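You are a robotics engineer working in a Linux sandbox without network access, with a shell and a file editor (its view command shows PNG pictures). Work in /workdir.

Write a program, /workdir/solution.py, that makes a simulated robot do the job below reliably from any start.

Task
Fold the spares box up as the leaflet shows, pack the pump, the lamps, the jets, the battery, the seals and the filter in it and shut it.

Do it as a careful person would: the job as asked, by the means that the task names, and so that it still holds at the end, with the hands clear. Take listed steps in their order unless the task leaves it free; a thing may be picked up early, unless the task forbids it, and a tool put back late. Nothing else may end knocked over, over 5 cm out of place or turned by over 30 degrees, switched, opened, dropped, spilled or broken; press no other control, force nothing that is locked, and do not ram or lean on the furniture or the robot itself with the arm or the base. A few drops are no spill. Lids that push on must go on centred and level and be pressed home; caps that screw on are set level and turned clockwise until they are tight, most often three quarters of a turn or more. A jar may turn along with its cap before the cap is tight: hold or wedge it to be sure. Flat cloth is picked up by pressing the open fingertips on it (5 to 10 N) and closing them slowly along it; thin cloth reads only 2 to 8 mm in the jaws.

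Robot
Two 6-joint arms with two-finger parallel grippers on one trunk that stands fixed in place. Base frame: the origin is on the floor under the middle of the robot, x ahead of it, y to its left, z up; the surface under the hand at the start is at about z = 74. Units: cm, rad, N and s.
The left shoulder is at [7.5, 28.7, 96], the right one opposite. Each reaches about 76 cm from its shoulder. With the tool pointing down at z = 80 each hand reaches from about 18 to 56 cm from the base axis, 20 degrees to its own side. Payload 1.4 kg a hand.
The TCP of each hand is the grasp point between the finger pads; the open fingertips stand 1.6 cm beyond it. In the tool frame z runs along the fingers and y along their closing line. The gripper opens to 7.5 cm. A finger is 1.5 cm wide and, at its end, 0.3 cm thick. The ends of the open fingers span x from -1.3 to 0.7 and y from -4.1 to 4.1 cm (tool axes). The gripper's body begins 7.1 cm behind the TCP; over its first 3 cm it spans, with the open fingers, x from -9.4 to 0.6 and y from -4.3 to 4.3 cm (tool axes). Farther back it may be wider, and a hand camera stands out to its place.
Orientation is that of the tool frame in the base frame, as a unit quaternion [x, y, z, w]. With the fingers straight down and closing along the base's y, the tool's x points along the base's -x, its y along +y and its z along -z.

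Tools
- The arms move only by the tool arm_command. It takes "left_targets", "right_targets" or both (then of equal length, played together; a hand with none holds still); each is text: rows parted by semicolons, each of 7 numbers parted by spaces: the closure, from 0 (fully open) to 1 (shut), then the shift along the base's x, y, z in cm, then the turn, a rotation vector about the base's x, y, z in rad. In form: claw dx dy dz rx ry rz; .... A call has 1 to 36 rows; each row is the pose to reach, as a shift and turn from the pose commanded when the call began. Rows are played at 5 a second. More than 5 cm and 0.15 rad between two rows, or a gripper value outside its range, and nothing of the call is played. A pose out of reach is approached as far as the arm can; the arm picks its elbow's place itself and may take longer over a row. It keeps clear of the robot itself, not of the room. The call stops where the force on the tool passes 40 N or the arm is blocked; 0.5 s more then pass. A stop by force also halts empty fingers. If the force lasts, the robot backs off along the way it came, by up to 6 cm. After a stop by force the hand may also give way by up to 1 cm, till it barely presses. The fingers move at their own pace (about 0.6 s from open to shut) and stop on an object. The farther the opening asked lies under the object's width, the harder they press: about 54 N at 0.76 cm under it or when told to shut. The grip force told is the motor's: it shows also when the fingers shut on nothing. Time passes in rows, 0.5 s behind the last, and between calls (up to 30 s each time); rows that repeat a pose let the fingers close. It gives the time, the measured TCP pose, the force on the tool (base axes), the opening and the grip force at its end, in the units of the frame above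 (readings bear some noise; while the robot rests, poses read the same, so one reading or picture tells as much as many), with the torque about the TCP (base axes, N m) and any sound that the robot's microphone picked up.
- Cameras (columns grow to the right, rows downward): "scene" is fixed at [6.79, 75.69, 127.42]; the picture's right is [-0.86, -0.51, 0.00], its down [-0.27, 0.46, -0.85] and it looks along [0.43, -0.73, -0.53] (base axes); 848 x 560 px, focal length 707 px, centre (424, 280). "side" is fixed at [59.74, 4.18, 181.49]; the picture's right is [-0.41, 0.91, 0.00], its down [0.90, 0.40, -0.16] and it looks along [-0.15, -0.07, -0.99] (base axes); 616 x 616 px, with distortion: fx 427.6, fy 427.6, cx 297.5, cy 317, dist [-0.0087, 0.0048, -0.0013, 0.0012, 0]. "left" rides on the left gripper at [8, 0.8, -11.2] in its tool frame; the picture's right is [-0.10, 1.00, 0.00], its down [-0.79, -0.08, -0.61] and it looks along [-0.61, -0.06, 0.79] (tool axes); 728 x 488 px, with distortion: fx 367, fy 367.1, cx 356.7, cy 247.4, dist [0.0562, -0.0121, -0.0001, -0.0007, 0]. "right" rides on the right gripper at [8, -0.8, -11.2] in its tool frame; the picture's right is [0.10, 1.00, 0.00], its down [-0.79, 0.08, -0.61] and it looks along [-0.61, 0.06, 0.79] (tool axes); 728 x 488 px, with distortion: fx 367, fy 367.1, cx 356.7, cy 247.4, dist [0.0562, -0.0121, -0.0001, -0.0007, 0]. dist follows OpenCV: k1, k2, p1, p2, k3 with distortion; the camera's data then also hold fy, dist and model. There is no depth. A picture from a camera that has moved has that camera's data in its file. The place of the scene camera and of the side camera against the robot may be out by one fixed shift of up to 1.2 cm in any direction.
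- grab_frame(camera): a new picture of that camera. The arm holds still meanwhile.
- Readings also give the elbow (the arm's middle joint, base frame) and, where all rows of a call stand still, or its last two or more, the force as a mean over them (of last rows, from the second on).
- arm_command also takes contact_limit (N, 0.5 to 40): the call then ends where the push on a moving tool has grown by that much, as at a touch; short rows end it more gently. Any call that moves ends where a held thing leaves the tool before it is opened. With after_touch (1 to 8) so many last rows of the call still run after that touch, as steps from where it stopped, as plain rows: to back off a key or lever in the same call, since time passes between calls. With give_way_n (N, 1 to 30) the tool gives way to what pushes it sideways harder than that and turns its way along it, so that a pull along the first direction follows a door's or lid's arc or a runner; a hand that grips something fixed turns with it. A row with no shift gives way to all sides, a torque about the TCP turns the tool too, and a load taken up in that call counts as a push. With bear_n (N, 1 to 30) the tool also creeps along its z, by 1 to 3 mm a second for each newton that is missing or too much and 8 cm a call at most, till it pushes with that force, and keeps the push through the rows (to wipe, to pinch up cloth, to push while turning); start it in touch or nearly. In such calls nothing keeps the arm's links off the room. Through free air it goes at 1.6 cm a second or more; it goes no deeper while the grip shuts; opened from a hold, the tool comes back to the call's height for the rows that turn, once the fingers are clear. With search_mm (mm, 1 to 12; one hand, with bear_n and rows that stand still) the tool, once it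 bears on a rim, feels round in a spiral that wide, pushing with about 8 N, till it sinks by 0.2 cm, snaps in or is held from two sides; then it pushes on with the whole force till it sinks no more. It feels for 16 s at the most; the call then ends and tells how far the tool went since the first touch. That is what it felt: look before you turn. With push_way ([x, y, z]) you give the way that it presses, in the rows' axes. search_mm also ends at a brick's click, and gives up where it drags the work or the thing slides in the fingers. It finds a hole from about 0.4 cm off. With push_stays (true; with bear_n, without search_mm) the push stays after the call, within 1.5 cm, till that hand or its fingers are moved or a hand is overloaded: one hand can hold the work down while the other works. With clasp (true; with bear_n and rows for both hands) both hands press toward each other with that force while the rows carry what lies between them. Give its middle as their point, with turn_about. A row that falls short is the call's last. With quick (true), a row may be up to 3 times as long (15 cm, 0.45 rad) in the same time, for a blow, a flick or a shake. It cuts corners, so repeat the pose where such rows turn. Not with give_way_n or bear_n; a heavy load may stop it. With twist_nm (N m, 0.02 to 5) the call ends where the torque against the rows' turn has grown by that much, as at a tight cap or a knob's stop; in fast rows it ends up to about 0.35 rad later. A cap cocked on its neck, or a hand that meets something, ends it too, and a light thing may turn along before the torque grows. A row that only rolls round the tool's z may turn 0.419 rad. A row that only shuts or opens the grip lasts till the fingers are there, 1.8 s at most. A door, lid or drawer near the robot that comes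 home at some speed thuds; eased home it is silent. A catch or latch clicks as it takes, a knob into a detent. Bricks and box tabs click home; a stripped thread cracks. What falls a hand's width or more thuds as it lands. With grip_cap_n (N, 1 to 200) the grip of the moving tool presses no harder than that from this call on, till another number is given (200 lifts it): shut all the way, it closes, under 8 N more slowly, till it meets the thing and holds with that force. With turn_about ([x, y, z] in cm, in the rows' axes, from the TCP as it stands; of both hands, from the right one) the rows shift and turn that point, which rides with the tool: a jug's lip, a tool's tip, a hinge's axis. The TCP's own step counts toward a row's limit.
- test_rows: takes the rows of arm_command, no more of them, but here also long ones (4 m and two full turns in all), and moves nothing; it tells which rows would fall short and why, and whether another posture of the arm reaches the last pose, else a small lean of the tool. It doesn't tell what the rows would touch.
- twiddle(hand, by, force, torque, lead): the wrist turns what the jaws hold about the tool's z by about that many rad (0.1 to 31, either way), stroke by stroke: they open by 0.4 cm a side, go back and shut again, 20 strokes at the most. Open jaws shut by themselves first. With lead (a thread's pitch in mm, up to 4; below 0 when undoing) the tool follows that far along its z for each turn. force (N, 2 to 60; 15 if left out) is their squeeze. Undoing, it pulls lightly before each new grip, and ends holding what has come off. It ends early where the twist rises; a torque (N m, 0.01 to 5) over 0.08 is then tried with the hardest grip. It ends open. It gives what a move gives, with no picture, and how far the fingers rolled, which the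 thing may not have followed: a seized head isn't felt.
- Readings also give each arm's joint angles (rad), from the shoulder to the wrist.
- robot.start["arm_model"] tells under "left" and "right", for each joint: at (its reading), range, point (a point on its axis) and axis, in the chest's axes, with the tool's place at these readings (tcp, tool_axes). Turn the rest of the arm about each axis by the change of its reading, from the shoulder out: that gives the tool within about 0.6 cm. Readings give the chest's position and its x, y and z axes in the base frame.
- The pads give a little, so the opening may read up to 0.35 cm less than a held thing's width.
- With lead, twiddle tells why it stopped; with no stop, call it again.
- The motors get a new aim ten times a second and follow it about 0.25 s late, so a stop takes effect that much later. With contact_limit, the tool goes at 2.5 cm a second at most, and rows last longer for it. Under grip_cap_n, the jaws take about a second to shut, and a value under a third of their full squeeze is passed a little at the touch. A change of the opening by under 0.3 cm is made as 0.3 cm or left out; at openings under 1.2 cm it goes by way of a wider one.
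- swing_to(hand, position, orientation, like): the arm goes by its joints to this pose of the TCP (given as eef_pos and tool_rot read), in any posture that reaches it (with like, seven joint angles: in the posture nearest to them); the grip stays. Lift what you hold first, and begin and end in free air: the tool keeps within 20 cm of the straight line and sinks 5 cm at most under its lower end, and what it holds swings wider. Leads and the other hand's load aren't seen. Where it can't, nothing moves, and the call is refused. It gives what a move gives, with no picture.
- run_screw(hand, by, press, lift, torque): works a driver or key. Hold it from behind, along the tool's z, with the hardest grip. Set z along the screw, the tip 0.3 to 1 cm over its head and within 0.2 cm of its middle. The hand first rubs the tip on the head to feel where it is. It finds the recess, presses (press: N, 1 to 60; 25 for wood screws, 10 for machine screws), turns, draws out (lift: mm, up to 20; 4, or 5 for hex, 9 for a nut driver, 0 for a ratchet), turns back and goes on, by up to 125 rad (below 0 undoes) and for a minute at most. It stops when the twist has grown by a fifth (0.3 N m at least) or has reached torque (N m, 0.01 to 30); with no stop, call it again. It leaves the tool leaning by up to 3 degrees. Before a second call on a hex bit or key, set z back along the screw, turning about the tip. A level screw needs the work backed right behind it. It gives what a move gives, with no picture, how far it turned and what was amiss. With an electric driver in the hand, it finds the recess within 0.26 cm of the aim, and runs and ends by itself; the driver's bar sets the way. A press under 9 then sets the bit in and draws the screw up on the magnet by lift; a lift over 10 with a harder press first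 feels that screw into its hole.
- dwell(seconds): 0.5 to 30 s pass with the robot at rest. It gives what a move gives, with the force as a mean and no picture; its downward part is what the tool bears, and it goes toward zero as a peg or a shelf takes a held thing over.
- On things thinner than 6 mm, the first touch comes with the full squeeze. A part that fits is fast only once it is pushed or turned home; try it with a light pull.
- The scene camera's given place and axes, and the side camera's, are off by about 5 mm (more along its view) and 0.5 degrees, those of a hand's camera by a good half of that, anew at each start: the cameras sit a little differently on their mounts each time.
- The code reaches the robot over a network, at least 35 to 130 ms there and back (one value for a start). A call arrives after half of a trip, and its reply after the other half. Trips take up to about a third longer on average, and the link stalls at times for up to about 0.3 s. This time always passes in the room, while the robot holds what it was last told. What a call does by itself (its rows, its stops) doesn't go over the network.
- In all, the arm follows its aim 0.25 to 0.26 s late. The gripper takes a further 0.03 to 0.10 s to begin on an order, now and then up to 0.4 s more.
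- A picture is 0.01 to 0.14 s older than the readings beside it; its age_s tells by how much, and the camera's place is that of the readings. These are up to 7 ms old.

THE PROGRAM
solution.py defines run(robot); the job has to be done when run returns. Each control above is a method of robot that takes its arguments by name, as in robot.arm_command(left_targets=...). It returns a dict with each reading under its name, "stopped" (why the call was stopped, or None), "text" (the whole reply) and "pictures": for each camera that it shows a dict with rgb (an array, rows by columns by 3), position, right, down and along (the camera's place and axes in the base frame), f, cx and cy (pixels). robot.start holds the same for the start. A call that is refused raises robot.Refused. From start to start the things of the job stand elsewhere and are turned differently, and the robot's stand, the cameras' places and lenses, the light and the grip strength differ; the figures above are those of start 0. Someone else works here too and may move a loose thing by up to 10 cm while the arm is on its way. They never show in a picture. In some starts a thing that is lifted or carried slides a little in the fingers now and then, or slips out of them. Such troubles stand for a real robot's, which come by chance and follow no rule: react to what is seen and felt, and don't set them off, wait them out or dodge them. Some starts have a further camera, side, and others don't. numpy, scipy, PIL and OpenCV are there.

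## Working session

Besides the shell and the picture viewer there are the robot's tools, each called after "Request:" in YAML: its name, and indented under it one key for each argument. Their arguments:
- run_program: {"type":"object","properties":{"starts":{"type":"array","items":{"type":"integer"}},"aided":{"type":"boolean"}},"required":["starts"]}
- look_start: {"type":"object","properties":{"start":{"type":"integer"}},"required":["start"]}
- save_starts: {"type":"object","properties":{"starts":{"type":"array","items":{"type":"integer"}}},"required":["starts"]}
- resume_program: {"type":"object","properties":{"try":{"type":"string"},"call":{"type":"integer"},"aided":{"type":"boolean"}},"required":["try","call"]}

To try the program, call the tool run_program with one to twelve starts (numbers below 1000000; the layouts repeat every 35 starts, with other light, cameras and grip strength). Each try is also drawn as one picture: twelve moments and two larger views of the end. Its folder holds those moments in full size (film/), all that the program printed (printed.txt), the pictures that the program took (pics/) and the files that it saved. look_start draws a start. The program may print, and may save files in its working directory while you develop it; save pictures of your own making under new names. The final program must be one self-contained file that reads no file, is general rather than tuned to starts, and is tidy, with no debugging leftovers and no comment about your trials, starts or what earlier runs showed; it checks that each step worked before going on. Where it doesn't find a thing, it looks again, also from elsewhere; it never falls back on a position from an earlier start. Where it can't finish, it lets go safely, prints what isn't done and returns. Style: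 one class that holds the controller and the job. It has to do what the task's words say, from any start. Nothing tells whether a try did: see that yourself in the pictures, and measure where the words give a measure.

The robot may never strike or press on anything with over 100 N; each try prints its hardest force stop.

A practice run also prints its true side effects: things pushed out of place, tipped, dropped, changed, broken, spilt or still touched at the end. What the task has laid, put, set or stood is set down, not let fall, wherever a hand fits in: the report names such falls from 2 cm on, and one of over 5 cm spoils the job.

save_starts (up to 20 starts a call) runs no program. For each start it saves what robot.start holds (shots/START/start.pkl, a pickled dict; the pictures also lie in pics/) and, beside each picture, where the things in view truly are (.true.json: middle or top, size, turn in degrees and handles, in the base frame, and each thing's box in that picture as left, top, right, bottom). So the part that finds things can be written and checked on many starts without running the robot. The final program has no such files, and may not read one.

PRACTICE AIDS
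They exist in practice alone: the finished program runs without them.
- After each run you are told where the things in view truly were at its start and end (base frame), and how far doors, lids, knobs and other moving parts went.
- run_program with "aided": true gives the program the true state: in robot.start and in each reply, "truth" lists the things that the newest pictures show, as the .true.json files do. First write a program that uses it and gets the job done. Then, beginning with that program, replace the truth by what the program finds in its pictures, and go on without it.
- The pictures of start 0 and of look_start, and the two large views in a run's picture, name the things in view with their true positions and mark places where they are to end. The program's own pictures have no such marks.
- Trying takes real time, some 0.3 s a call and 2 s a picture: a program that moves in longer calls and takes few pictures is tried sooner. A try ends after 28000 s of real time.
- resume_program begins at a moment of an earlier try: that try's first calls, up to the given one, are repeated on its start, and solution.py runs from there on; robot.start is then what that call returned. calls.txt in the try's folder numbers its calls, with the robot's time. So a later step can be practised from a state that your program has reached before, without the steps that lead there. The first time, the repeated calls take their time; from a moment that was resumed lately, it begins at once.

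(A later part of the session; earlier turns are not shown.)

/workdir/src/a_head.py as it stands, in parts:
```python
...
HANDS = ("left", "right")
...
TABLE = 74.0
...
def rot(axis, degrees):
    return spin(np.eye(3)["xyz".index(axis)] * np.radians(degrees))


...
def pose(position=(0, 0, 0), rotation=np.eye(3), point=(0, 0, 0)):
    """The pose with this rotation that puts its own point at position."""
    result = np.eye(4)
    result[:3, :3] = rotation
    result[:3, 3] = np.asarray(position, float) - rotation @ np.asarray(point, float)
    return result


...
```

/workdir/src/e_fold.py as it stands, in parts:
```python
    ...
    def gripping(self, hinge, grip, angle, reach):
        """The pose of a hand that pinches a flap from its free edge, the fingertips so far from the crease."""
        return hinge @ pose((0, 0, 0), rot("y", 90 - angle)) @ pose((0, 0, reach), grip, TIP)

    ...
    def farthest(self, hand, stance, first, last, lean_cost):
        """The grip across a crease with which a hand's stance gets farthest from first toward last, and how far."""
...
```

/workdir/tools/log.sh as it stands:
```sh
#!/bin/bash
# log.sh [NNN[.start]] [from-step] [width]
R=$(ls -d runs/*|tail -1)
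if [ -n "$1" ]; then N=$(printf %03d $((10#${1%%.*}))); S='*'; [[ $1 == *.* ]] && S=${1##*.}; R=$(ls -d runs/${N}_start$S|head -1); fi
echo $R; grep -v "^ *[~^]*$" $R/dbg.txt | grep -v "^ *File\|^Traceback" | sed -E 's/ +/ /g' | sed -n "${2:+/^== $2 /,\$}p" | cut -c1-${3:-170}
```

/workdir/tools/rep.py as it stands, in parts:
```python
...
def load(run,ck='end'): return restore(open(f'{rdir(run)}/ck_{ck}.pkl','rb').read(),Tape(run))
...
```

```bash
cd /workdir && sed -n 262,302p src/e_fold.py && cat src/g_job.py && cat src/b_arm.py
```

```text
        """The pose of a hand that pinches an ear from above."""
        end, side = (-1 if name[0] == "front ear" else 1), name[1]
        swing = pose((side * 10.15, end * 7.83, 0), rot("z", end * side * angle))
        return self.box @ swing @ pose((0, end * (4.5 if flip * end < 0 else 3.8), 3.2), rot("z", 90 * flip) @ DOWN, TIP)

    def ear_swing(self, hand, name):
        """The pose astride an ear, and the grip and the angles with which the wrist swings it farthest."""
        middle = apply(panel_frames(self.box, self.folds)[name], (name[1] * 14.2, PANELS[name][3][2][1], CARD / 2))
        swings = []
        for flip in (1, -1):
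            for first in self.folds[name] + np.array([0, 12, 24, 36]):
                angles = np.linspace(first, 153, 13)
                grips = [self.ear_grip(name, flip, angle) for angle in angles]
                astride = shifted(grips[0], (middle - apply(grips[0], TIP)) * (1, 1, 0))
                count = next((k for k, grip in enumerate(grips) if not self.reaches(hand, grip)), 13)
                if count > 1 and self.reaches(hand, astride):
                    swings.append((angles[count - 1] - 0.1 * first, astride, flip, angles[:count]))
        if not swings:
            raise Unfinished(f"the {hand} hand can't reach a {name[0]}")
        return max(swings, key=lambda swing: swing[0])[1:]

    def fold_ear(self, name):
        """Pinch an ear, swing it far into the box and let it spring back square."""
        hand, work, hold = "left", "back ear", self.hold_wall
        if name[0] == "front ear":
            hand, work, hold = "right", "far side", lambda: self.hold_flat(0, 18, 12)
        self.working = (name,)
        for _ in range(4):
            astride, flip, angles = self.prepare(hand, work, lambda: self.ear_swing(hand, name), hold)
            arc = [self.ear_grip(name, flip, angle) for angle in angles]
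            self.travel(hand, self.above(hand, astride, 4), 0.3, astride)
            self.move(hand, 1, arc[0], 1, grip_cap_n=200)
            if 0.08 < self.width(hand) < 0.7:
                self.move(hand, *arc[1:])
                self.rest(SETTING)
                self.folds[name] = SET * (angles[-1] - 12)
                arc = [self.ear_grip(name, flip, angle) for angle in np.linspace(max(angles[0], self.folds[name]), angles[-1], 5)]
                self.move(hand, *arc[-2::-1], 0.5, arc[0], arc[0], self.above(hand, arc[0], 7))
            else:
                self.release(hand, arc[0])
            self.look(hand)

    # ---------------------------------------------------------------- the job

    def steps(self):
        """The job in the leaflet's order; the sides are named as the leaflet names them."""
        yield "finding the blank and the cartons", self.survey
        yield "making room on the table", self.clear_table
        sides = ((self.mirror, "right"), (-self.mirror, "left"))
        for side, word in sides:
            yield f"the {word} side", partial(self.raise_flap, ("side", side))
            yield f"the {word} front ear", partial(self.fold_ear, ("front ear", side))
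        yield "the front wall with its top and the inner wall", self.fold_front
        for side, word in sides:
            yield f"the {word} back ear", partial(self.fold_ear, ("back ear", side))
        for side, word in sides:
            yield f"the {word} wing", partial(self.raise_flap, ("wing", side))
        yield "the lid's flap", self.fold_flap
        yield "the back wall", self.raise_back
        for name in CARTONS:
            yield f"packing the {name}", partial(self.pack, name)
        yield "seeing that all is packed", self.check_packing
        yield "shutting the lid", self.shut_lid

    def withdraw(self):
        """Let go of the work and take both hands clear of it."""
        for hand in HANDS:
            try:
                if apply(self.aim(hand), TIP)[2] < TABLE + 8 and self.closure[hand] > 0.99:
                    self.release(hand, self.aim(hand))
                self.park(hand)
            except (Unfinished, self.robot.Refused) as trouble:
                print(f"The {hand} hand stays where it is: {trouble}")

    def run(self):
        steps = self.steps()
        for title, step in steps:
            try:
                step()
            except (Unfinished, self.robot.Refused) as trouble:
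                print(f"Stopped: {trouble}. Not done: {'; '.join([title] + [title for title, _ in steps])}.")
                break
        else:
            print("The box is folded, packed and shut.")
        self.withdraw()


class SparesBoxJob:
    """The controller of both arms, their cameras, and the job."""

    def __init__(self, robot):
        self.robot = robot
        self.reading = robot.start
        self.fixed = [name for name in ("scene", "side") if name in robot.start["pictures"]]
        self.mirror = 1
        self.model_arms()
        self.command = {hand: self.chain[hand]["tool"] for hand in HANDS}
        self.closure = {hand: 1 - self.width(hand) / OPENING for hand in HANDS}
        self.push = {hand: np.zeros(6) for hand in HANDS}
        self.arm_error = {hand: np.zeros(9) for hand in HANDS}
        self.lens_error = {name: np.eye(4) for name in (*HANDS, *self.fixed)}
        self.drift = {hand: np.eye(4) for hand in HANDS}
        self.box = np.eye(4)
        self.folds = dict.fromkeys(CREASES, 0.0)
        self.working = self.locked = ()
        self.watcher = None
        self.table = None
        self.cartons = {}
        self.clicks = 0

    # ---------------------------------------------------------------- the robot, and its mirror image

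    def mirrored(self, frame):
        flip = np.diag([1, self.mirror, 1, 1.0])
        return flip @ frame @ flip

    def limb(self, name):
        """The robot's own name for a hand or a camera."""
        return name if self.mirror > 0 else OTHER.get(name, name)

    def swap_sides(self):
        """Go on in the mirror image of the room, in which the lid lies to the left."""
        self.mirror = -1
        self.model_arms()
        self.command = {hand: self.mirrored(self.command[self.limb(hand)]) for hand in HANDS}
        self.closure = {hand: self.closure[self.limb(hand)] for hand in HANDS}
        self.box = self.mirrored(self.box) @ pose(rotation=rot("z", 180))

    def model_arms(self):
        start, flip = self.robot.start, np.array([1, self.mirror, 1])
        chest = pose(start["chest position"], rotation_of(start["chest axes"]))
        self.chain, self.mount = {}, {}
        for hand in HANDS:
            model = start["arm_model"][self.limb(hand)]
            axes = np.array(model["axis"])[JOINTS] @ chest[:3, :3].T * flip * self.mirror
            self.chain[hand] = {
                "at": np.array(model["at"])[JOINTS],
                "range": np.array(model["range"])[JOINTS],
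                "points": apply(chest, np.array(model["point"])[JOINTS]) * flip,
                "axes": axes / np.linalg.norm(axes, axis=1)[:, None],
                "tool": self.mirrored(chest @ pose(model["tcp"], rotation_of(model["tool_axes"]))),
                "sense": 1 if self.limb(hand) == "right" else -1,
            }
            self.mount[hand] = inverse(self.chain[hand]["tool"]) @ self.camera_pose(start["pictures"][self.limb(hand)])

    def joints(self, hand):
        return np.array(self.reading[self.limb(hand) + "_joint angles"])[JOINTS]

    def width(self, hand):
        return self.reading[self.limb(hand) + "_width"]

    def take(self, reading):
        self.reading = reading
        self.clicks += reading["text"].count("click")

    def rest(self, seconds):
        self.take(self.robot.dwell(seconds=seconds))

    # ---------------------------------------------------------------- kinematics

    def forward(self, hand, joints):
        """The tool's pose, and a point and the axis of each joint."""
        chain, frame, points, axes = self.chain[hand], np.eye(4), [], []
        for point, axis, angle in zip(chain["points"], chain["axes"], joints - chain["at"]):
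            points.append(apply(frame, point))
            axes.append(frame[:3, :3] @ axis)
            frame = frame @ pose(point, spin(axis * angle), point)
        return frame @ chain["tool"], np.array(points), np.array(axes)

    def solve(self, hand, target, joints, error=0.0, limits=None):
        """Joint angles that come nearest to a pose, and by how much they miss it."""
        weights, (low, high) = np.array([1, 1, 1, 20, 20, 20.0]), limits or self.chain[hand]["range"].T
        for _ in range(40):
            tool, points, axes = self.forward(hand, joints + error)
            miss = gap(target, tool) * weights
            if np.linalg.norm(miss) < 2e-3:
                break
            slope = np.vstack([np.cross(axes, tool[:3, 3] - points).T, axes.T]) * weights[:, None]
            for _ in range(3):
                step = np.linalg.solve(slope.T @ slope + 0.5 * np.eye(6), slope.T @ miss)
                barred = ((joints <= low) & (step < 0)) | ((joints >= high) & (step > 0))
                if not barred.any():
                    break
                slope *= ~barred
            before = joints
            joints = np.clip(joints + step / max(1.0, abs(step).max() / 0.3), low, high)
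            if abs(joints - before).max() < 1e-4:
                break
        return joints, np.linalg.norm(miss)

    def joint_error(self, hand, joints, error=None):
        """How far the links stand from the motors' readings: a fixed offset and a sag under their weight."""
        error = self.arm_error[hand] if error is None else error
        tool, points, axes = self.forward(hand, joints)
        masses = np.array([points[2], points[3], apply(tool, (-4, 0, -12))])
        result = error[:6].copy()
        for k in (1, 2, 3):
            result[k] += error[5 + k] * np.cross(masses[k - 1:] - points[k], (0, 0, -0.01)).sum(0) @ axes[k]
        return result

    def real(self, hand, joints=None):
        """Where the tool truly is at these readings."""
        joints = self.joints(hand) if joints is None else joints
        return self.drift[hand] @ self.forward(hand, joints + self.joint_error(hand, joints))[0]

    def aim(self, hand):
        """Where the tool would truly be if it kept to its command."""
        joints = commanded = self.solve(hand, self.command[hand], self.joints(hand))[0]
        for _ in range(4):
            joints = commanded - self.lean(hand, joints, self.push[hand])
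        return self.real(hand, joints)

    def lean(self, hand, joints, force):
        """How far the joints give way under a force that the fingertips exert."""
        tool, points, axes = self.forward(hand, joints)
        return ((np.cross(apply(tool, TIP) - points, force[:3]) + force[3:]) * axes).sum(1) / STIFFNESS

    def bearable(self, hand, joints, force):
        """As much of a force as the arm can exert before it trails its command so far that it counts as blocked."""
        trail = gap(self.forward(hand, joints + self.lean(hand, joints, force))[0], self.forward(hand, joints)[0])
        return force / max(1.0, np.linalg.norm(trail[:3]) / 9.0)

    def motor_angles(self, hand, target, joints, spare=0.01):
        """Readings that bring the tool truly nearest to target, with spare left to each joint's ends, and their miss."""
        low, high = self.chain[hand]["range"].T
        limits = np.maximum(low + spare, (-9, -9, 0.36 + 3 * spare, -9, -9, -9)), high - spare
        for _ in range(2):
            joints, miss = self.solve(hand, inverse(self.drift[hand]) @ target, joints, self.joint_error(hand, joints), limits)
            if miss > 6:
                break
        return joints, miss

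    def posture(self, hand, target, spare=0.01):
        return self.motor_angles(hand, target, np.array([0.3 * self.chain[hand]["sense"], 0.7, 1.4, 0.8, 1.57, 0.0]), spare)

    def reaches(self, hand, target):
        body = apply(target, BODY)
        if ((body[:, 0] < 17.8) & (body[:, 2] > 81) & (body[:, 2] < 94)).any():
            return False
        return apply(target, HOUSING)[:, 2].min() > TABLE + 0.6 and self.posture(hand, target, 0.045)[1] < 0.05

    def bearing(self, hand, point):
        """The direction in which an arm reaches out to a point."""
        x, y = (np.asarray(point) - self.chain[hand]["points"][0])[:2]
        return np.degrees(np.arctan2(y, x))

    def above(self, hand, target, rise):
        """The pose so much higher, leaning, turned or drawn in as far as the arm's reach asks."""
        tip = apply(target, TIP) + (0, 0, rise)
        outward = rot("z", self.bearing(hand, tip))[:, 0]
        for turn in (0, 8, -8):
            for lean in (0, 4, 8, 12, 17, 23, 30, 40, -8, -16):
                for back in (0, 0.2 * rise):
                    rotation = spin(np.radians(lean) * np.cross(outward, (0, 0, 1))) @ rot("z", turn) @ target[:3, :3]
                    if self.reaches(hand, pose(tip - back * outward, rotation, TIP)):
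                        return pose(tip - back * outward, rotation, TIP)
        raise Unfinished(f"the {hand} hand can't get above {np.round(target[:3, 3])}")

    # ---------------------------------------------------------------- motion

    def rows(self, hand, path, step):
        """Commands and closures along a path of true poses.

        A number in the path sets the closure. A pose may be paired with a force that the fingertips
        are to exert there: the soft joints are then aimed that much beyond it."""
        here, closure, push = self.aim(hand), self.closure[hand], self.push[hand]
        joints = self.solve(hand, self.command[hand], self.joints(hand))[0]
        joints = joints - self.lean(hand, joints, push)
        rows, command = [], self.command[hand]
        for entry in path:
            if np.isscalar(entry):
                closure = entry
                continue
            target, force = (entry[0], np.r_[entry[1], 0, 0, 0][:6]) if isinstance(entry, tuple) else (entry, np.zeros(6))
            change = np.linalg.norm((force - push) / (1, 1, 1, 24, 24, 24))
            way = self.way(hand, here, joints, target, step, change)
            for k, joints in enumerate(way, 1):
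                exerted = self.bearable(hand, joints, push + k / len(way) * (force - push))
                last, command = command, self.forward(hand, joints + self.lean(hand, joints, exerted))[0]
                count = 1 + int((np.linalg.norm(gap(command, last).reshape(2, 3), axis=1) / (4.9, 0.148)).max())
                rows += [(blend(last, command, part / count), closure, exerted) for part in range(1, count + 1)]
            here, push = target, force
        if not rows or np.isscalar(path[-1]):
            rows += [(command, closure, push)] * 2
        return rows

    def way(self, hand, here, joints, target, step, change):
        """Joint angles row by row: along the straight line where the arm can follow it, else by the joints."""
        def shares(shift, turn):
            count = int(np.ceil(max(1, (shift + 0.25 * change) / step, turn / min(0.125, 0.06 * step) + change / 4)))
            return np.arange(1, count + 1) / count

        straight = [joints]
        for share in shares(*np.linalg.norm(gap(target, here).reshape(2, 3), axis=1)):
            step_angles, miss = self.motor_angles(hand, blend(here, target, share), straight[-1])
            straight.append(step_angles)
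            if miss > 1.0:
                break
        else:
            return straight[1:]
        goal, miss = self.posture(hand, target)
        if miss > 4.0:
            raise Unfinished(f"the {hand} hand can't reach {np.round(target[:3, 3])}")
        poses = [self.forward(hand, joints + share * (goal - joints))[0] for share in np.linspace(0, 1, 11)]
        pace = 10 * np.max([np.linalg.norm(gap(a, b).reshape(2, 3), axis=1) for a, b in zip(poses, poses[1:])], 0)
        return [joints + share * (goal - joints) for share in shares(*pace)]

    def play(self, rows, **options):
        """Play rows of one hand or both; tells whether they were stopped."""
        length = max(map(len, rows.values()))
        rows = {hand: part + part[-1:] * (length - len(part)) for hand, part in rows.items()}
        for first in range(0, length, 36):
            texts = {}
            for hand, part in rows.items():
                start = self.mirrored(self.command[hand])
                texts[self.limb(hand) + "_targets"] = ";".join(
                    " ".join(f"{value:.4f}" for value in (np.clip(closure, 0, 1), *gap(self.mirrored(target), start)))
                    for target, closure, _ in part[first:first + 36])
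            self.take(self.robot.arm_command(**texts, **options))
            self.watcher = None
            for hand, part in rows.items():
                self.command[hand], self.closure[hand], self.push[hand] = part[first:first + 36][-1]
            for hand in HANDS:
                if self.reading["stopped"] or self.limb(hand) + " hand out of reach" in self.reading["text"]:
                    self.command[hand], self.push[hand] = self.forward(hand, self.joints(hand))[0], np.zeros(6)
            if self.reading["stopped"]:
                return True
        return False

    def take_stock(self, hand):
        """In free air the tool keeps to its command, unless a stop has changed that unnoticed."""
        tool = self.forward(hand, self.joints(hand))[0]
        if np.linalg.norm(gap(self.command[hand], tool) * (1, 1, 1, 15, 15, 15)) > 0.8:
            self.command[hand] = tool

    def move(self, hand, *path, step=3.5, **options):
        return self.play({hand: self.rows(hand, path, step)}, **options)

    def move_both(self, paths, step=3.5, **options):
        return self.play({hand: self.rows(hand, path, step) for hand, path in paths.items()}, **options)

    def obstacles(self, but=None):
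        """Points on the box and on the cartons."""
        points = [apply(frame, FACES[name]) for name, frame in panel_frames(self.box, self.folds).items()]
        return np.vstack(points + [apply(carton["pose"], block(carton["size"], 0.8))
                                   for name, carton in self.cartons.items() if name != but])

    def travel(self, hand, target, closure, *then, lowest=8.0):
        """Go to target over the top of everything on the way."""
        here = self.aim(hand)
        if np.linalg.norm(gap(here, target) * (1, 1, 0, 6, 6, 6)) < 3:
            return self.move(hand, closure, target, *then)
        start, end, points = apply(here, TIP), apply(target, TIP), self.obstacles()
        way = (end - start)[:2]
        share = np.clip((points - start)[:, :2] @ way / (way @ way + 1e-6), 0, 1)
        near = np.linalg.norm((points - start)[:, :2] - share[:, None] * way, axis=1) < 13
        level = max(TABLE + lowest, points[near, 2].max(initial=0) + 3.0)
        out, over = ([self.above(hand, place, level - tip[2])] * 2 if tip[2] < level - 0.5 else []
                     for place, tip in ((here, start), (target, end)))
        unload = [here] if self.push[hand].any() else []
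        return self.move(hand, *unload, *out, closure, *over, target, *then)

    def home(self, hand):
        return pose((30, 30 if hand == "left" else -30, TABLE + 26), DOWN)

    def park(self, hand):
        if np.linalg.norm(gap(self.aim(hand), self.home(hand))[:3]) > 3:
            self.travel(hand, self.home(hand), 0, lowest=12)
            self.take_stock(hand)

    def settle(self, hand, target, tolerance=0.15, axes=(1, 1, 1)):
        """Make up for the joints' friction until the fingertips are at target."""
        for _ in range(3):
            miss = (apply(target, TIP) - apply(self.real(hand), TIP)) * axes
            if np.linalg.norm(miss) < tolerance or np.linalg.norm(miss) > 1.5:
                break
            self.move(hand, shifted(self.aim(hand), miss))

    def lower(self, hand, target, height):
        """Come to rest right over target, then go straight down to it."""
        over = self.above(hand, target, height)
        self.settle(hand, over, axes=(1, 1, 0))
        return self.move(hand, shifted(target, gap(self.aim(hand), over)[:3] * (1, 1, 0)), step=1.2)
```

```bash
cd /workdir && cat tools/brief.sh; tools/brief.sh 95 20 21 200 | head -70
```

```text
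#!/bin/bash
# brief.sh RUN FROM TO : shorter log
tools/log.sh "$1" $2 200 | sed "/^== $3 /q" | sed -E 's/ dr [^ ]+//; s/ (B[+-]|top|inner)=[-0-9()]+//g; s/;? the commanded.*//; s/\(the readings.*//; s/ \| .*//; s/ t=[0-9]+//' | cut -c1-${4:-130}
runs/095_start12
== 20 shutting the lid call 649 t 1118
 649 lower_lid
 649 push_back_up
 650 look r (40.0,1.4,-2) sh 0.93/309 err 0.5,-0.2,0.1 
 655 look l (40.1,1.3,-2) sh 0.85/271 err 0.6,-0.3,0.3 
 664 look r (40.1,-0.4,-3) sh 0.72/150 err 0.7,0.1,0.0 lid=61(40) 
 ! stopped 678 lower_lid<shut_lid<exp stopped in row 4 (right hand): the force on the tool passed its limit at 40 N 
 681 look l (39.5,-7.8,-4) sh 0.67/249 err 0.5,-0.4,-0.2 back=64(59) lid=13(23) flap=79(59) 
 683 look l (39.5,-7.8,-4) sh 0.69/253 err 0.5,-0.4,-0.2 back=59(59) lid=20(23) flap=63(59) 
 685 lower_lid
 685 push_back_up
 685 carry
 687 look r (39.5,-7.6,-4) sh 0.86/230 err 0.5,-0.2,0.1 back=47(45) lid=15 flap=60 
 693 look r (39.1,-0.7,-6) sh 0.94/228 err 0.4,-0.3,-0.6 back=42 lid=22 flap=58(59) 
 696 look r (39.1,-0.9,-6) sh 0.89/231 err 0.4,-0.5,-0.6 back=42 lid=23 flap=56(59) 
 702 look l (39.0,-1.0,-6) sh 0.83/201 err 0.3,-0.6,-0.8 back=41 lid=23(20) flap=54(59) 
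 711 look r (38.9,-2.5,-6) sh 0.75/135 err 0.4,-0.5,-0.4 lid=62(40) flap=54(58) 
 ! stopped 725 lower_lid<shut_lid<exp stopped in row 4 (right hand): the force on the tool passed its limit at 40 N 
 728 look l (38.3,-8.9,-7) sh 0.70/243 err 0.5,-0.5,-0.4 back=64(61) lid=14(24) flap=79(59) W-=79(75) 
 730 look l (38.2,-8.9,-7) sh 0.73/235 err 0.4,-0.5,-0.3 back=59(61) lid=25(24) flap=59(59) W-=79(75) 
 732 lower_lid
 732 push_back_up
 732 carry
 734 look r (38.3,-8.7,-7) sh 0.93/222 err 0.5,-0.3,-0.3 back=43(44) lid=22 flap=58 
 740 look r (39.1,-0.5,-5) sh 0.93/225 err 0.4,-0.3,-0.3 back=42 lid=22 flap=59(59) 
 743 look r (39.1,-0.6,-5) sh 0.89/229 err 0.4,-0.4,-0.3 back=42 lid=23 flap=57(59) 
 749 look l (39.0,-0.8,-6) sh 0.86/202 err 0.3,-0.6,-0.8 back=41 lid=23(20) flap=55(59) 
 758 look r (38.9,-1.9,-6) sh 0.71/139 err 0.4,-0.4,0.0 lid=63(40) flap=54(59) W-=79(75) 
 ! stopped 771 lower_lid<shut_lid<exp stopped in row 4 (right hand): the force on the tool passed its limit at 40 N 
 774 look l (38.4,-9.0,-8) sh 0.71/222 err 0.4,-0.5,0.3 back=60(60) lid=23(24) flap=79(58) W-=80(75) 
 776 look l (38.4,-9.0,-8) sh 0.72/237 err 0.4,-0.5,0.2 back=56(60) lid=28(24) flap=57(58) W-=80(75) 
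 778 lower_lid
 778 push_back_up
 778 carry
 780 look r (38.5,-8.8,-8) sh 0.92/221 err 0.5,-0.3,0.4 back=43(45) lid=22 flap=58 
 787 look r (39.2,-0.1,-5) sh 0.88/229 err 0.5,-0.4,-0.4 back=43 lid=21 flap=59(58) 
 790 look r (39.2,-0.2,-5) sh 0.84/231 err 0.5,-0.5,-0.5 back=41 lid=23 flap=56(58) 
 796 look l (39.1,-0.3,-6) sh 0.85/202 err 0.4,-0.6,-0.8 back=40 lid=23(20) flap=54(58) 
 805 look r (39.1,-2.3,-7) sh 0.76/136 err 0.4,-0.5,-0.8 lid=61(40) flap=54(58) W-=80(75) 
 ! stopped 818 lower_lid<shut_lid<exp stopped in row 4 (right hand): the force on the tool passed its limit at 40 N 
 821 look l (38.4,-9.0,-8) sh 0.74/277 err 0.4,-0.6,-0.5 back=63(60) lid=16(24) flap=79(59) 
 823 look l (38.4,-9.0,-9) sh 0.76/269 err 0.4,-0.6,-0.5 back=55(60) lid=29(24) flap=58(59) 
 s.exp()
 step()
 raise Unfinished("the lid doesn't stay shut")
<run_path>.Unfinished: the lid doesn't stay shut
```

```bash
cd /workdir && ls runs/095_start12 runs/095_start12/pics | head -40; ls runs/095_start12/pics | tail -50 | tr '\n' ' '; cat tools/montage.py | head -40
```

```text
runs/095_start12:
calls.txt
ck_10.pkl
ck_11.pkl
ck_12.pkl
ck_13.pkl
ck_14.pkl
ck_15.pkl
ck_16.pkl
ck_17.pkl
ck_18.pkl
ck_19.pkl
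ck_20.pkl
ck_9.pkl
ck_end.pkl
dbg.txt
film
film.png
pics
printed.txt
shots.pkl
solution.py

runs/095_start12/pics:
365_scene.json
365_scene.png
368_right.json
368_right.png
369_scene.json
369_scene.png
374_right.json
374_right.png
380_right.json
380_right.png
381_scene.json
381_scene.png
384_right.json
384_right.png
390_right.json
390_right.png
786_scene.json 786_scene.png 788_left.json 788_left.png 789_scene.json 789_scene.png 794_right.json 794_right.png 795_scene.json 795_scene.png 803_left.json 803_left.png 804_scene.json 804_scene.png 819_right.json 819_right.png 820_scene.json 820_scene.png 821_right.json 821_right.png 822_scene.json 822_scene.png 825_left.json 825_left.png 826_scene.json 826_scene.png 832_left.json 832_left.png 833_scene.json 833_scene.png 835_left.json 835_left.png 836_scene.json 836_scene.png 841_right.json 841_right.png 842_scene.json 842_scene.png 850_left.json 850_left.png 851_scene.json 851_scene.png 866_right.json 866_right.png 867_scene.json 867_scene.png 868_right.json 868_right.png 869_scene.json 869_scene.png import sys, cv2, numpy as np
def montage(files, cols, w, out, labels=None):
    ims=[]
    for i,f in enumerate(files):
        im=cv2.imread(f) if isinstance(f,str) else f
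        h=int(round(im.shape[0]*w/im.shape[1]))
        im=cv2.resize(im,(w,h),interpolation=cv2.INTER_AREA)
        lab=labels[i] if labels else (f.split('/')[-1] if isinstance(f,str) else str(i))
        cv2.putText(im,lab,(4,16),cv2.FONT_HERSHEY_SIMPLEX,0.5,(0,255,255),1,cv2.LINE_AA)
        ims.append(im)
    H=max(i.shape[0] for i in ims)
    ims=[np.pad(i,((0,H-i.shape[0]),(0,0),(0,0))) for i in ims]
    while len(ims)%cols: ims.append(np.zeros_like(ims[0]))
    cv2.imwrite(out,np.vstack([np.hstack(ims[r:r+cols]) for r in range(0,len(ims),cols)]))
if __name__=='__main__':
    montage(sys.argv[4:],int(sys.argv[2]),int(sys.argv[3]),sys.argv[1])
```

```bash
cd /workdir && cat src/z_dev.py
```

```text
# ======================================================================= development only
import pickle, base64, zlib, time, traceback, sys
np.set_printoptions(precision=2, suppress=True, linewidth=200)
_dbg = open("dbg.txt", "w")
def say(*a):
    print(*[round(float(x), 2) if isinstance(x, (float, np.floating)) else x for x in a], file=_dbg, flush=True)

KEYS = {"right side": ("side", 1), "left side": ("side", -1), "right front ear": ("front ear", 1), "left front ear": ("front ear", -1),
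        "right back ear": ("back ear", 1), "left back ear": ("back ear", -1), "front wall": "front", "wall top": "top", "inner wall": "inner",
        "back wall": "back", "lid": "lid", "lid flap": "flap", "right lid wing": ("wing", 1), "left lid wing": ("wing", -1)}
def short(k):
    return k if isinstance(k, str) else {"side": "S", "front ear": "F", "back ear": "B", "wing": "W"}[k[0]] + "+-"[k[1] < 0]

class Spy:
    def __init__(s, robot, n=0):
        s._r, s.n, s.start, s.Refused, s.grabs, s.t = robot, n, robot.start, robot.Refused, 0, 0
        s.truth = {t["name"]: t for t in robot.start.get("truth", [])}
        s.fresh = set(s.truth)
    def __getattr__(s, name):
        f = getattr(s._r, name)
        def call(**kw):
            s.n += 1
            try:
                r = f(**kw)
            except s.Refused as e:
                say("REFUSED", name, e); raise
            s.t = r.get("t", s.t)
            if name == "grab_frame":
                s.grabs += 1
                s.truth.update({t["name"]: t for t in r.get("truth", [])})
                s.fresh |= {t["name"] for t in r.get("truth", [])}
            else:
                s.fresh = set()
            for l in r["text"].split("\n"):
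                if any(w in l for w in ("sound", "click", "hear", "thud", "short", "out of reach")): say("   !", s.n, l[:200])
            if r.get("stopped") and "contact_limit" not in kw: say("   ! stopped", s.n, s.where(), r["stopped"][:110])
            return r
        return call
    def where(s):
        f, names = sys._getframe(), []
        while f:
            if f.f_code.co_name not in ("call", "where", "play", "move", "move_both", "logged"): names.append(f.f_code.co_name)
            f = f.f_back
        return "<".join(names[:3])

def traced(name):
    def logged(s, *a, **k):
        say(f" {s.robot.n} t={s.robot.t:.0f} {name}", *[short(x) for x in a if isinstance(x, (str, tuple)) and isinstance(x[0], str)])
        return getattr(SparesBoxJob, name)(s, *a, **k)
    return logged

class Dev(SparesBoxJob):
    SKIP = ("robot", "shots")
    def __init__(s, robot, state=None):
        s.done = 0
        if state is None:
            super().__init__(Spy(robot))
        else:
            d = pickle.loads(zlib.decompress(base64.b64decode(state)))
            s.robot = Spy(robot, d.pop("_n")); s.working = (); s.locked = (); s.__dict__.update(d)
            if s.done > 6:
                s.locked = [name for name in CREASES if _lineage(name)[-1] != "back" and name[0] != "back ear"]
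                s.folds.update(dict.fromkeys(s.locked, 90.0))
        s.shots = []
    def state(s):
        d = {k: v for k, v in s.__dict__.items() if k not in s.SKIP}
        d["reading"] = {k: v for k, v in s.reading.items() if k not in ("pictures", "truth")}
        d["_n"] = s.robot.n
        return pickle.dumps(d)
    def ck(s, name):
        open(f"ck_{name}.pkl", "wb").write(s.state())
    def true_box(s):
        b = s.robot.truth["spares box"]
        f = pose((*b["centre"][:2], TABLE), rot("z", b["yaw"]))
        return f if s.mirror > 0 else s.mirrored(f) @ pose(rotation=rot("z", 180))
    def true_folds(s, fresh=True):
        d = {KEYS[k[11:]]: t["now"] for k, t in s.robot.truth.items() if "now" in t and (k in s.robot.fresh or not fresh)}
        return {k if isinstance(k, str) else (k[0], k[1] * s.mirror): v for k, v in d.items()}
    def angles(s):
        return " ".join(f"{short(k)}={v:.0f}" for k, v in s.true_folds().items() if abs(v) > 0.5)
    def tell(s, hand, tag="", point=TIP):
        if tag.endswith("!"): s.pic(hand)
        back = inverse(s.box); at = apply(back @ s.real(hand), point)
        v = lambda a, d=1: ",".join(f"{x:.{d}f}" for x in a)
        say(f"    {s.robot.n}", tag, hand[0], v(at), "lag", v(apply(back @ s.aim(hand), point) - at),
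            "F", v(back[:3, :3] @ (np.array(s.reading[s.limb(hand) + "_contact_force"]) * (1, s.mirror, 1)), 0), "w", s.width(hand), "|", s.angles())
    verbose = ()
    def play(s, rows, **options):
        r = super().play(rows, **options)
        f, names = sys._getframe(), []
        while f:
            if f.f_code.co_name not in ("play", "move", "move_both", "logged"): names.append((f.f_code.co_name, f.f_lineno))
            f = f.f_back
        if names[0][0] in s.verbose:
            s.pic(s.eye or list(rows)[0])
            for hand in rows: s.tell(hand, "%s:%d" % names[0])
        return r
    eye = None
    def pic(s, camera):
        return s.robot.grab_frame(camera=s.limb(camera))
    def track(s, views):
        s.fit = super().track(views)
        if s.fit["share"] < 0.5: say("    weak fit", s.fit["share"], s.fit["hits"])
        return s.fit
    def look(s, hand):
        unsure = s.working
        shot = {"n": s.robot.n, "grab": s.robot.grabs, "call": ("look", hand, *unsure), "state": s.state()}
        s.shots.append(shot); c = time.process_time()
        views = super().look(hand)
        line = f"  {shot['n']} look {hand[0]} ({s.box[0,3]:.1f},{s.box[1,3]:.1f},{heading(s.box):.0f}) sh {s.fit['share']:.2f}/{s.fit['hits']}"
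        tip = apply(s.real(hand), TIP); d = tip - apply(inverse(s.drift[hand]), tip)
        line += f" dr {d[0]:.1f},{d[1]:.1f},{d[2]:.1f}"
        true = s.true_folds(); shot["true"] = true
        if "spares box" in s.robot.fresh:
            e = gap(s.box, s.true_box()); shot["true box"] = s.true_box()
            line += f" err {e[0]:.1f},{e[1]:.1f},{np.degrees(e[5]):.1f}"
        names = [k for k in CREASES if k in unsure or abs(true.get(k, s.folds[k]) - s.folds[k]) > 4 or (k in ("top", "inner") and "front" in unsure) or (k == "lid" and "back" in unsure)]
        say(line, *[f"{short(k)}={s.folds[k]:.0f}" + (f"({true[k]:.0f})" if k in true else "") for k in names], f"cpu {time.process_time() - c:.1f}" * (time.process_time() - c > 4))
        return views
    def carton_error(s, name):
        c, t = s.cartons[name], s.robot.truth.get(name)
        text = f"{name}({c['pose'][0,3]:.1f},{c['pose'][1,3]:.1f}) m{c['misfit']:.2f}" + " edge" * (c["size"] != CARTONS[name][0])
        if t and name in s.robot.fresh:
            text += f" e({c['pose'][0,3] - t['centre'][0]:.1f},{c['pose'][1,3] - s.mirror * t['centre'][1]:.1f},{wrap(heading(c['pose']) - s.mirror * t['yaw'], 180):.0f})"
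        return text
    def note_cartons(s, views, names=CARTONS):
        s.shots.append({"n": s.robot.n, "grab": s.robot.grabs - len(views), "call": ("note", [v["camera"] for v in views], list(names)), "state": s.state()})
        seen = super().note_cartons(views, names)
        say(f"  {s.robot.n} see", *[s.carton_error(n) if n in seen else n + "?" for n in names])
        return seen
    def calibrate(s, sightings):
        r = super().calibrate(sightings)
        say("  calib", len(sightings), "res", np.linalg.norm(r, axis=1).round(1), "lens", *[s.lens_error[h][:3, 3] for h in HANDS])
        return r
    def find_table(s, views):
        r = super().find_table(views); say("  table", np.array(r), "mirror", s.mirror, "box", s.box[:2, 3], heading(s.box)); return r
    def close_in(s, name, into_box):
        p = super().close_in(name, into_box)
        say(f"  plan {name} {p['hand']} lean {np.degrees(np.arccos(min(1, -p['grip'][2, 2]))):.0f} span {p['span']:.1f} open {p['opening']:.1f} goal", p["goal"][:2, 3], "in" * s.in_box(p["goal"]))
        return p
    def steps(s):
        for k, (title, step) in enumerate(super().steps()):
            if k >= s.done:
                if k >= s.last: return
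                s.done = k; s.ck(k); say(f"== {k} {title} call {s.robot.n} t {s.robot.t:.0f}")
                yield title, step
    last = 99
    def exp(s):
        for title, step in s.steps():
            step()
        s.done += 1; s.ck(s.done); say(f"== {s.done} end call {s.robot.n} t {s.robot.t:.0f}")
        if s.last == 99: s.withdraw()
for _n in ("pry", "bend", "tilt", "roll_front", "slide", "carry", "lift_lid", "push_back_up", "lower_lid", "search"):
    setattr(Dev, _n, traced(_n))
```

```bash
cd /workdir && sed -n 660,684p runs/095_start12/calls.txt | cut -c1-160; ls runs/095_start12/pics | grep png | awk -F_ '$1>690 && $1<735' | tr '\n' ' '
```

```text
660 1133.7 s arm_command
661 1136.3 s arm_command
662 1138.3 s arm_command
663 1139.9 s arm_command
664 1140.9 s arm_command
665 1141.0 s grab_frame
666 1141.1 s grab_frame
667 1143.1 s arm_command
668 1143.9 s arm_command
669 1144.7 s arm_command
670 1145.7 s arm_command
671 1146.9 s arm_command
672 1147.9 s arm_command
673 1148.9 s arm_command
674 1149.9 s arm_command
675 1150.9 s arm_command
676 1151.9 s arm_command
677 1154.3 s arm_command
678 1155.8 s arm_command
679 1161.4 s dwell
680 1164.6 s arm_command
681 1167.1 s arm_command
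682 1167.1 s grab_frame
683 1167.3 s grab_frame
684 1169.2 s grab_frame
691_side.png 692_right.png 693_left.png 695_left.png 696_scene.png 700_right.png 701_scene.png 709_left.png 710_scene.png 726_right.png 727_scene.png 728_right.png 729_scene.png 732_left.png 733_scene.png 
```

```bash
cd /workdir && P=runs/095_start12/pics; python3 tools/montage.py tmp/m.png 2 700 $P/709_left.png $P/710_scene.png $P/726_right.png $P/727_scene.png
```

```text
(no output)
```

View /workdir/tmp/m.png

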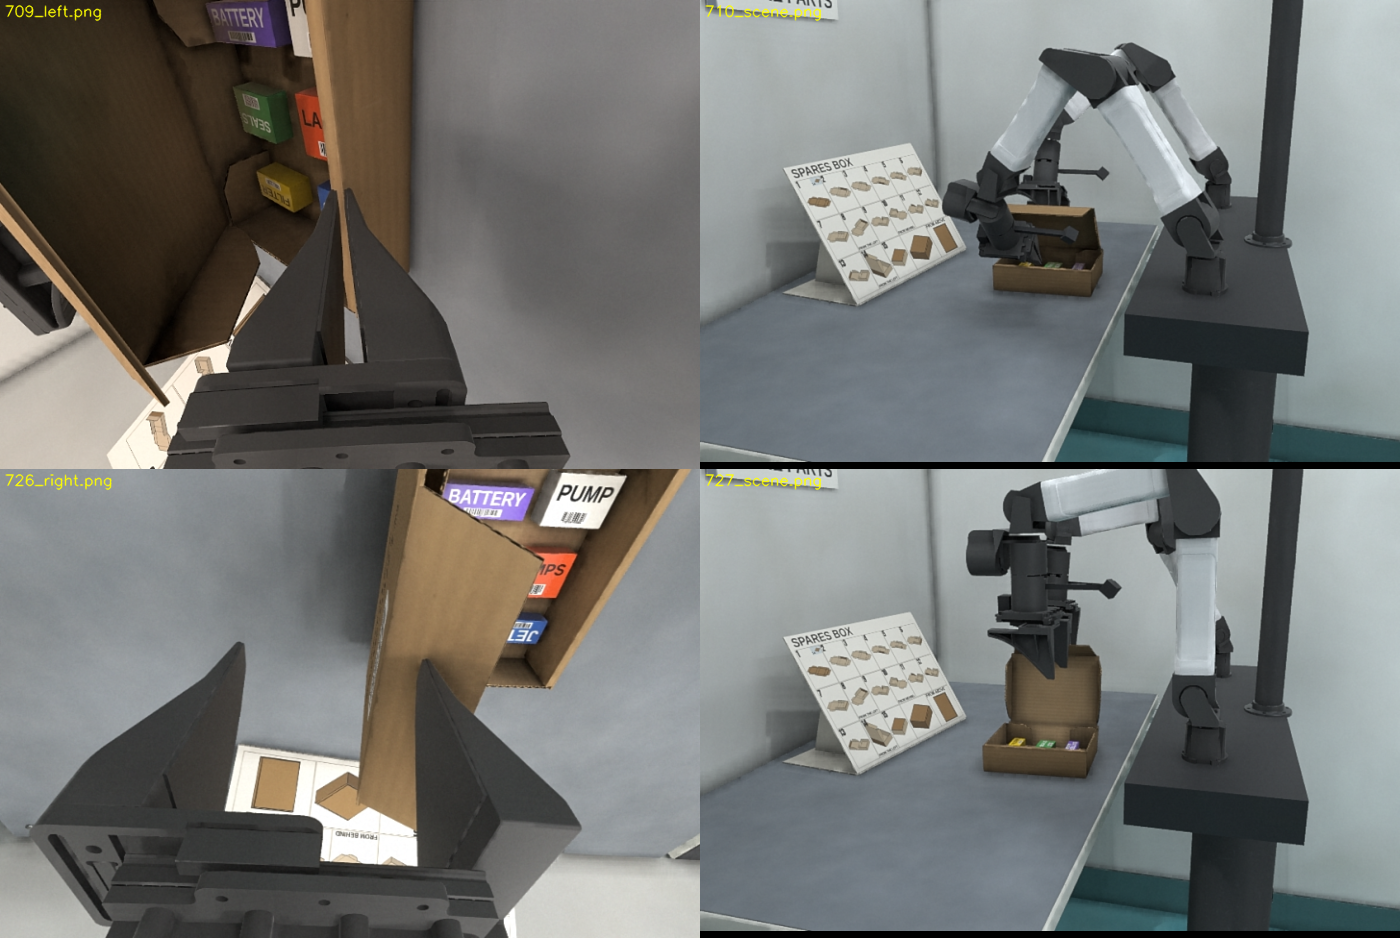

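```bash
cd /workdir && sed -n 1,135p src/a_head.py; cat tools/rep.py | head -50
```

```text
"""Fold the spares box as its leaflet shows, pack the six cartons in it and shut it.

Lengths are in cm, angles in degrees unless they are joint angles, poses are 4 x 4 matrices.
The box frame has its origin on the table under the middle of the box's floor, X across the
blank and Y toward the lid. Where the lid lies to the robot's right, the program works in the
mirror image of the room, so "left" always names the hand on the lid's side.
"""
from functools import partial

import cv2
import numpy as np
from scipy.ndimage import gaussian_filter, map_coordinates
from scipy.optimize import least_squares
from scipy.spatial import ConvexHull
from scipy.spatial.transform import Rotation

HANDS = ("left", "right")
OTHER = {"left": "right", "right": "left"}
JOINTS = [0, 1, 3, 4, 5, 6]
STIFFNESS = np.array([8000, 8000, 8000, 1000, 1000, 1000.0])  # N cm / rad
TABLE = 74.0
CARD = 0.3
OPENING = 7.5
DOWN = np.diag([-1.0, 1.0, -1.0])
TIP = np.array([0.0, 0.0, 1.5])
SET = 0.63  # the share of a fold, beyond its first 8 degrees, that a crease keeps
SETTING = 5.0  # seconds for which a fold is held
LEANS = (0, 12, 24, 35, 43)
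FRONT_GRIP = 3.2  # X of the right hand on the front wall, which leaves room for the left hand beside it
# work: how far the middle of the box should stand from the table's front edge, and its least and greatest x
STATIONS = {
    "far side": (3, 39.0, 40.0),
    "near side": (13, 39.5, 47.0),
    "front": (8, 40.2, 43.0),
    "back ear": (8, 38.0, 41.5),
    "far wing": (6, 39.0, 41.0),
    "near wing": (10.5, 39.5, 45.0),
    "lid": (8, 39.0, 42.0),
}
# name: size, the logarithms of its red and blue over its green (None for white), its lane in the box
CARTONS = {
    "pump": ((5.0, 3.6, 2.0), None, -5.4),
    "lamps": ((5.6, 4.0, 1.7), (0.87, -0.36), 0.3),
    "jets": ((5.2, 2.6, 1.8), (-0.35, 0.47), 5.8),
    "battery": ((7.0, 2.2, 2.0), (0.22, 0.63), -5.4),
    "seals": ((4.4, 3.4, 1.7), (-0.62, -0.48), 0.3),
    "filter": ((4.6, 2.4, 2.1), (0.2, -1.2), 5.8),
}


def _symmetric(half):
    return half + [(-x, y) for x, y in reversed(half)]


def _blank():
    """name: (parent, a point of the crease, the crease's axis, the flat outline)"""
    panels = {
        "floor": (None, (0, 0), (1, 0), _symmetric([(10.15, -8.15), (10.15, 8.15)])),
        "front": ("floor", (0, -8.15), (-1, 0), _symmetric([(10.3, -13.47), (10.3, -8.15)])),
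        "top": ("front", (0, -13.47), (-1, 0), _symmetric([(9.9, -14.15), (9.9, -13.47)])),
        "inner": ("top", (0, -14.15), (-1, 0), _symmetric([(9.66, -19.15), (9.88, -14.15)])),
        "back": ("floor", (0, 8.15), (1, 0), _symmetric([(10.15, 8.15), (10.15, 13.46)])),
        "lid": ("back", (0, 13.46), (1, 0), _symmetric([(9.75, 13.46), (9.75, 28.76)])),
        "flap": ("lid", (0, 28.76), (1, 0), _symmetric([(9.24, 28.76), (8.1, 33.2)])),
    }
    ear = [(10.47, 7.83), (15.27, 7.83), (15.27, 11.85), (14.27, 13.72), (10.47, 13.72)]
    wing = [(9.75, 14.1), (10.6, 14.2), (11.5, 14.75), (12.45, 16.0), (13.45, 17.55),
            (14.2, 19.0), (14.2, 26.5), (9.75, 28.2)]
    side = [(10.15, -7.83), (15.45, -7.83), (15.45, 7.83), (10.15, 7.83)]
    for s in (1, -1):
        panels["side", s] = ("floor", (s * 10.15, 0), (0, -s), [(s * x, y) for x, y in side])
        panels["wing", s] = ("lid", (s * 9.75, 0), (0, -s), [(s * x, y) for x, y in wing])
        for name, e in (("front ear", -1), ("back ear", 1)):
            panels[name, s] = (("side", s), (0, e * 7.83), (e, 0), [(s * x, e * y) for x, y in ear])
    return panels


PANELS = _blank()
CREASES = [name for name in PANELS if name != "floor"]


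def _lineage(name):
    return [] if name == "floor" else [name] + _lineage(PANELS[name][0])


CARRIES = np.array([[crease in _lineage(name) for crease in CREASES] for name in PANELS])


class Unfinished(Exception):
    """A step could not be done."""


def unit(v):
    return np.asarray(v, float) / np.linalg.norm(v)


def spin(vector):
    """The rotation matrix of a rotation vector in rad."""
    angle = np.linalg.norm(vector)
    if angle < 1e-12:
        return np.eye(3)
    x, y, z = np.asarray(vector) / angle
    k = np.array([[0, -z, y], [z, 0, -x], [-y, x, 0]])
    return np.eye(3) + np.sin(angle) * k + (1 - np.cos(angle)) * k @ k


def rot(axis, degrees):
    return spin(np.eye(3)["xyz".index(axis)] * np.radians(degrees))


def across(flip, lean):
    """The tool's axes in a crease's frame: the fingers close across the crease and lean along it."""
    return rot("z", 90 * flip) @ rot("y", -lean) @ DOWN


def rotation_of(axes):
    """The nearest rotation to three given axes."""
    return Rotation.from_matrix(np.array(axes, float).T).as_matrix()


def turn_of(matrix):
    return Rotation.from_matrix(matrix[:3, :3]).as_rotvec()


def pose(position=(0, 0, 0), rotation=np.eye(3), point=(0, 0, 0)):
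    """The pose with this rotation that puts its own point at position."""
    result = np.eye(4)
    result[:3, :3] = rotation
    result[:3, 3] = np.asarray(position, float) - rotation @ np.asarray(point, float)
    return result


def about(centre, step):
    """A shift step[:3] and a turn step[3:] about centre."""
    return pose(centre + np.asarray(step[:3]), spin(step[3:]), centre)
"""replay helpers: load(run, ck) -> job ; shot(run, n) -> job ready to repeat the look at call n"""
import sys,os,json,glob,pickle,numpy as np,cv2
from PIL import Image
os.chdir('/workdir/tmp')
np.set_printoptions(precision=2,suppress=True,linewidth=200)
exec(''.join(open(f).read() for f in sorted(glob.glob('/workdir/src/[a-h]_*.py'))))
def rdir(run):
    n,_,st=str(run).partition('.');return glob.glob('/workdir/runs/%03d_start%s'%(int(n),st or '*'))[0]
class Tape:
    class Refused(Exception): pass
    def __init__(s,run,k=0):
        R=rdir(run);n=pickle.load(open(R+'/shots.pkl','rb'))['grabs']
        F=sorted(glob.glob(R+'/pics/*.png'),key=lambda f:int(f.split('/')[-1].split('_')[0]))
        s.files=F[len(F)-n:];s.k=k
        st=int(R.split('start')[-1]);p=f'/workdir/shots/{st}/start.pkl'
        if os.path.exists(p): s.start=pickle.load(open(p,'rb'))
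    def grab_frame(s,camera):
        f=s.files[s.k];s.k+=1;assert f.endswith(camera+'.png'),(f,camera)
        d=json.load(open(f[:-4]+'.json'));d['rgb']=np.array(Image.open(f).convert('RGB'));return {'pictures':{camera:d}}
    def arm_command(s,**k): raise RuntimeError('would move')
def restore(raw,robot):
    s=SparesBoxJob.__new__(SparesBoxJob);s.__dict__.update(pickle.loads(raw));s.robot=robot;return s
def load(run,ck='end'): return restore(open(f'{rdir(run)}/ck_{ck}.pkl','rb').read(),Tape(run))
def shots(run): return pickle.load(open(rdir(run)+'/shots.pkl','rb'))['shots']
def shot(run,n):
    h=[h for h in shots(run) if h['n']==n][0]
    return restore(h['state'],Tape(run,h['grab'])),h
def overlay(s,v,box,folds):
    im=v['rgb'][...,::-1].astype(np.uint8).copy()
    im[v['clear']<0.5]=im[v['clear']<0.5]//2+np.array([60,0,0],np.uint8)
    e=s.outline(v,box,folds)
    if len(e['pixels']):
        st,_=s.edge_strength(v,e,2);st=st.max(1)
        for p,f,k in zip(e['pixels'],e['free'],st):
            cv2.circle(im,(int(round(p[0])),int(round(p[1]))),2 if v['camera'] in HANDS else 1,((0,255,0) if k>0.2 else (0,0,255)) if f else ((255,255,0) if k>0.13 else (255,0,255)),-1)
    return im
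def side_by_side(ims,name='m'):
    h=max(i.shape[0] for i in ims)
    cv2.imwrite(f'/workdir/tmp/{name}.png',np.hstack([cv2.copyMakeBorder(i,0,h-i.shape[0],0,0,0) for i in ims]))
if __name__=='__main__':
    s,h=shot(sys.argv[1],int(sys.argv[2]));kind,hand,*unsure=h['call']
    s.drift[hand]=np.eye(4);views=[s.view(c) for c in (hand,'scene')]
    s.working=tuple(unsure);f=s.track(views);print(unsure,f['share'],f['hits'],f['box'][:2,3],heading(f['box']),'true',h.get('true box',np.eye(4))[:2,3])
    print({k:(round(s.folds[k]),round(v),h.get('true',{}).get(k)) for k,v in f['folds'].items() if abs(v)>3 or k in unsure})
    side_by_side([overlay(s,v,f['box'],f['folds']) for v in views])
```

```bash
cd /workdir && cat > tmp/w1.py <<'EOF'
import sys; sys.path.insert(0,'/workdir/tools')
from rep import *
s=load('95',10)
s.arm_error={h:np.zeros(9) for h in HANDS}; s.drift={h:np.eye(4) for h in HANDS}
for side in (-1,1):
 for hand in ('left',):
  for x in (36,39,42,45):
    for y in (0,-5,-10):
      out=[]
      for yaw in (-20,-5,10,25):
        s.box=pose((x,y,TABLE),rot('z',yaw))
        hinge=s.hinge(('wing',side),21.5)
        try:
            _,grip,top=s.farthest(hand,lambda g,a:s.gripping(hinge,g,a,2.2),90,158,0.05)
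            out.append(f"{top:.0f}/{np.degrees(np.arcsin(abs(grip[1,2]))):.0f}{'+-'[int(grip[0,1]<0)]}")
        except Unfinished: out.append('-')
      print(side,hand,x,y,out)
EOF
python3 tmp/w1.py
```

```text
-1 left 36 0 ['130/0-', '140/0+', '-', '-']
-1 left 36 -5 ['128/0+', '142/35-', '-', '-']
-1 left 36 -10 ['126/24-', '144/35-', '-', '-']
-1 left 39 0 ['126/0-', '136/24-', '148/12-', '-']
-1 left 39 -5 ['122/0-', '138/35-', '148/12-', '-']
-1 left 39 -10 ['120/0-', '140/43-', '148/12-', '-']
-1 left 42 0 ['122/0-', '130/0+', '146/24-', '150/0-']
-1 left 42 -5 ['118/0-', '134/43-', '148/24-', '150/0-']
-1 left 42 -10 ['116/0-', '136/43-', '148/24-', '150/0-']
-1 left 45 0 ['118/24+', '126/0+', '144/35-', '150/12-']
-1 left 45 -5 ['114/0-', '128/35-', '146/35-', '150/12-']
-1 left 45 -10 ['112/0+', '130/43-', '146/35-', '150/12-']
1 left 36 0 ['150/0-', '150/0-', '150/0+', '142/0+']
1 left 36 -5 ['150/0-', '150/0-', '150/0+', '142/0+']
1 left 36 -10 ['150/0-', '150/0-', '150/0+', '142/0+']
1 left 39 0 ['150/0-', '150/0-', '150/0+', '150/0+']
1 left 39 -5 ['-', '150/0-', '150/0-', '150/0+']
1 left 39 -10 ['-', '150/0-', '150/0+', '150/0+']
1 left 42 0 ['-', '150/0-', '150/0-', '150/0+']
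1 left 42 -5 ['-', '150/0-', '150/0-', '150/0+']
1 left 42 -10 ['-', '150/0-', '150/0+', '150/0+']
1 left 45 0 ['-', '150/0-', '150/0-', '150/0+']
1 left 45 -5 ['-', '150/0-', '150/0-', '150/0+']
1 left 45 -10 ['-', '146/35+', '150/0+', '150/0+']
```

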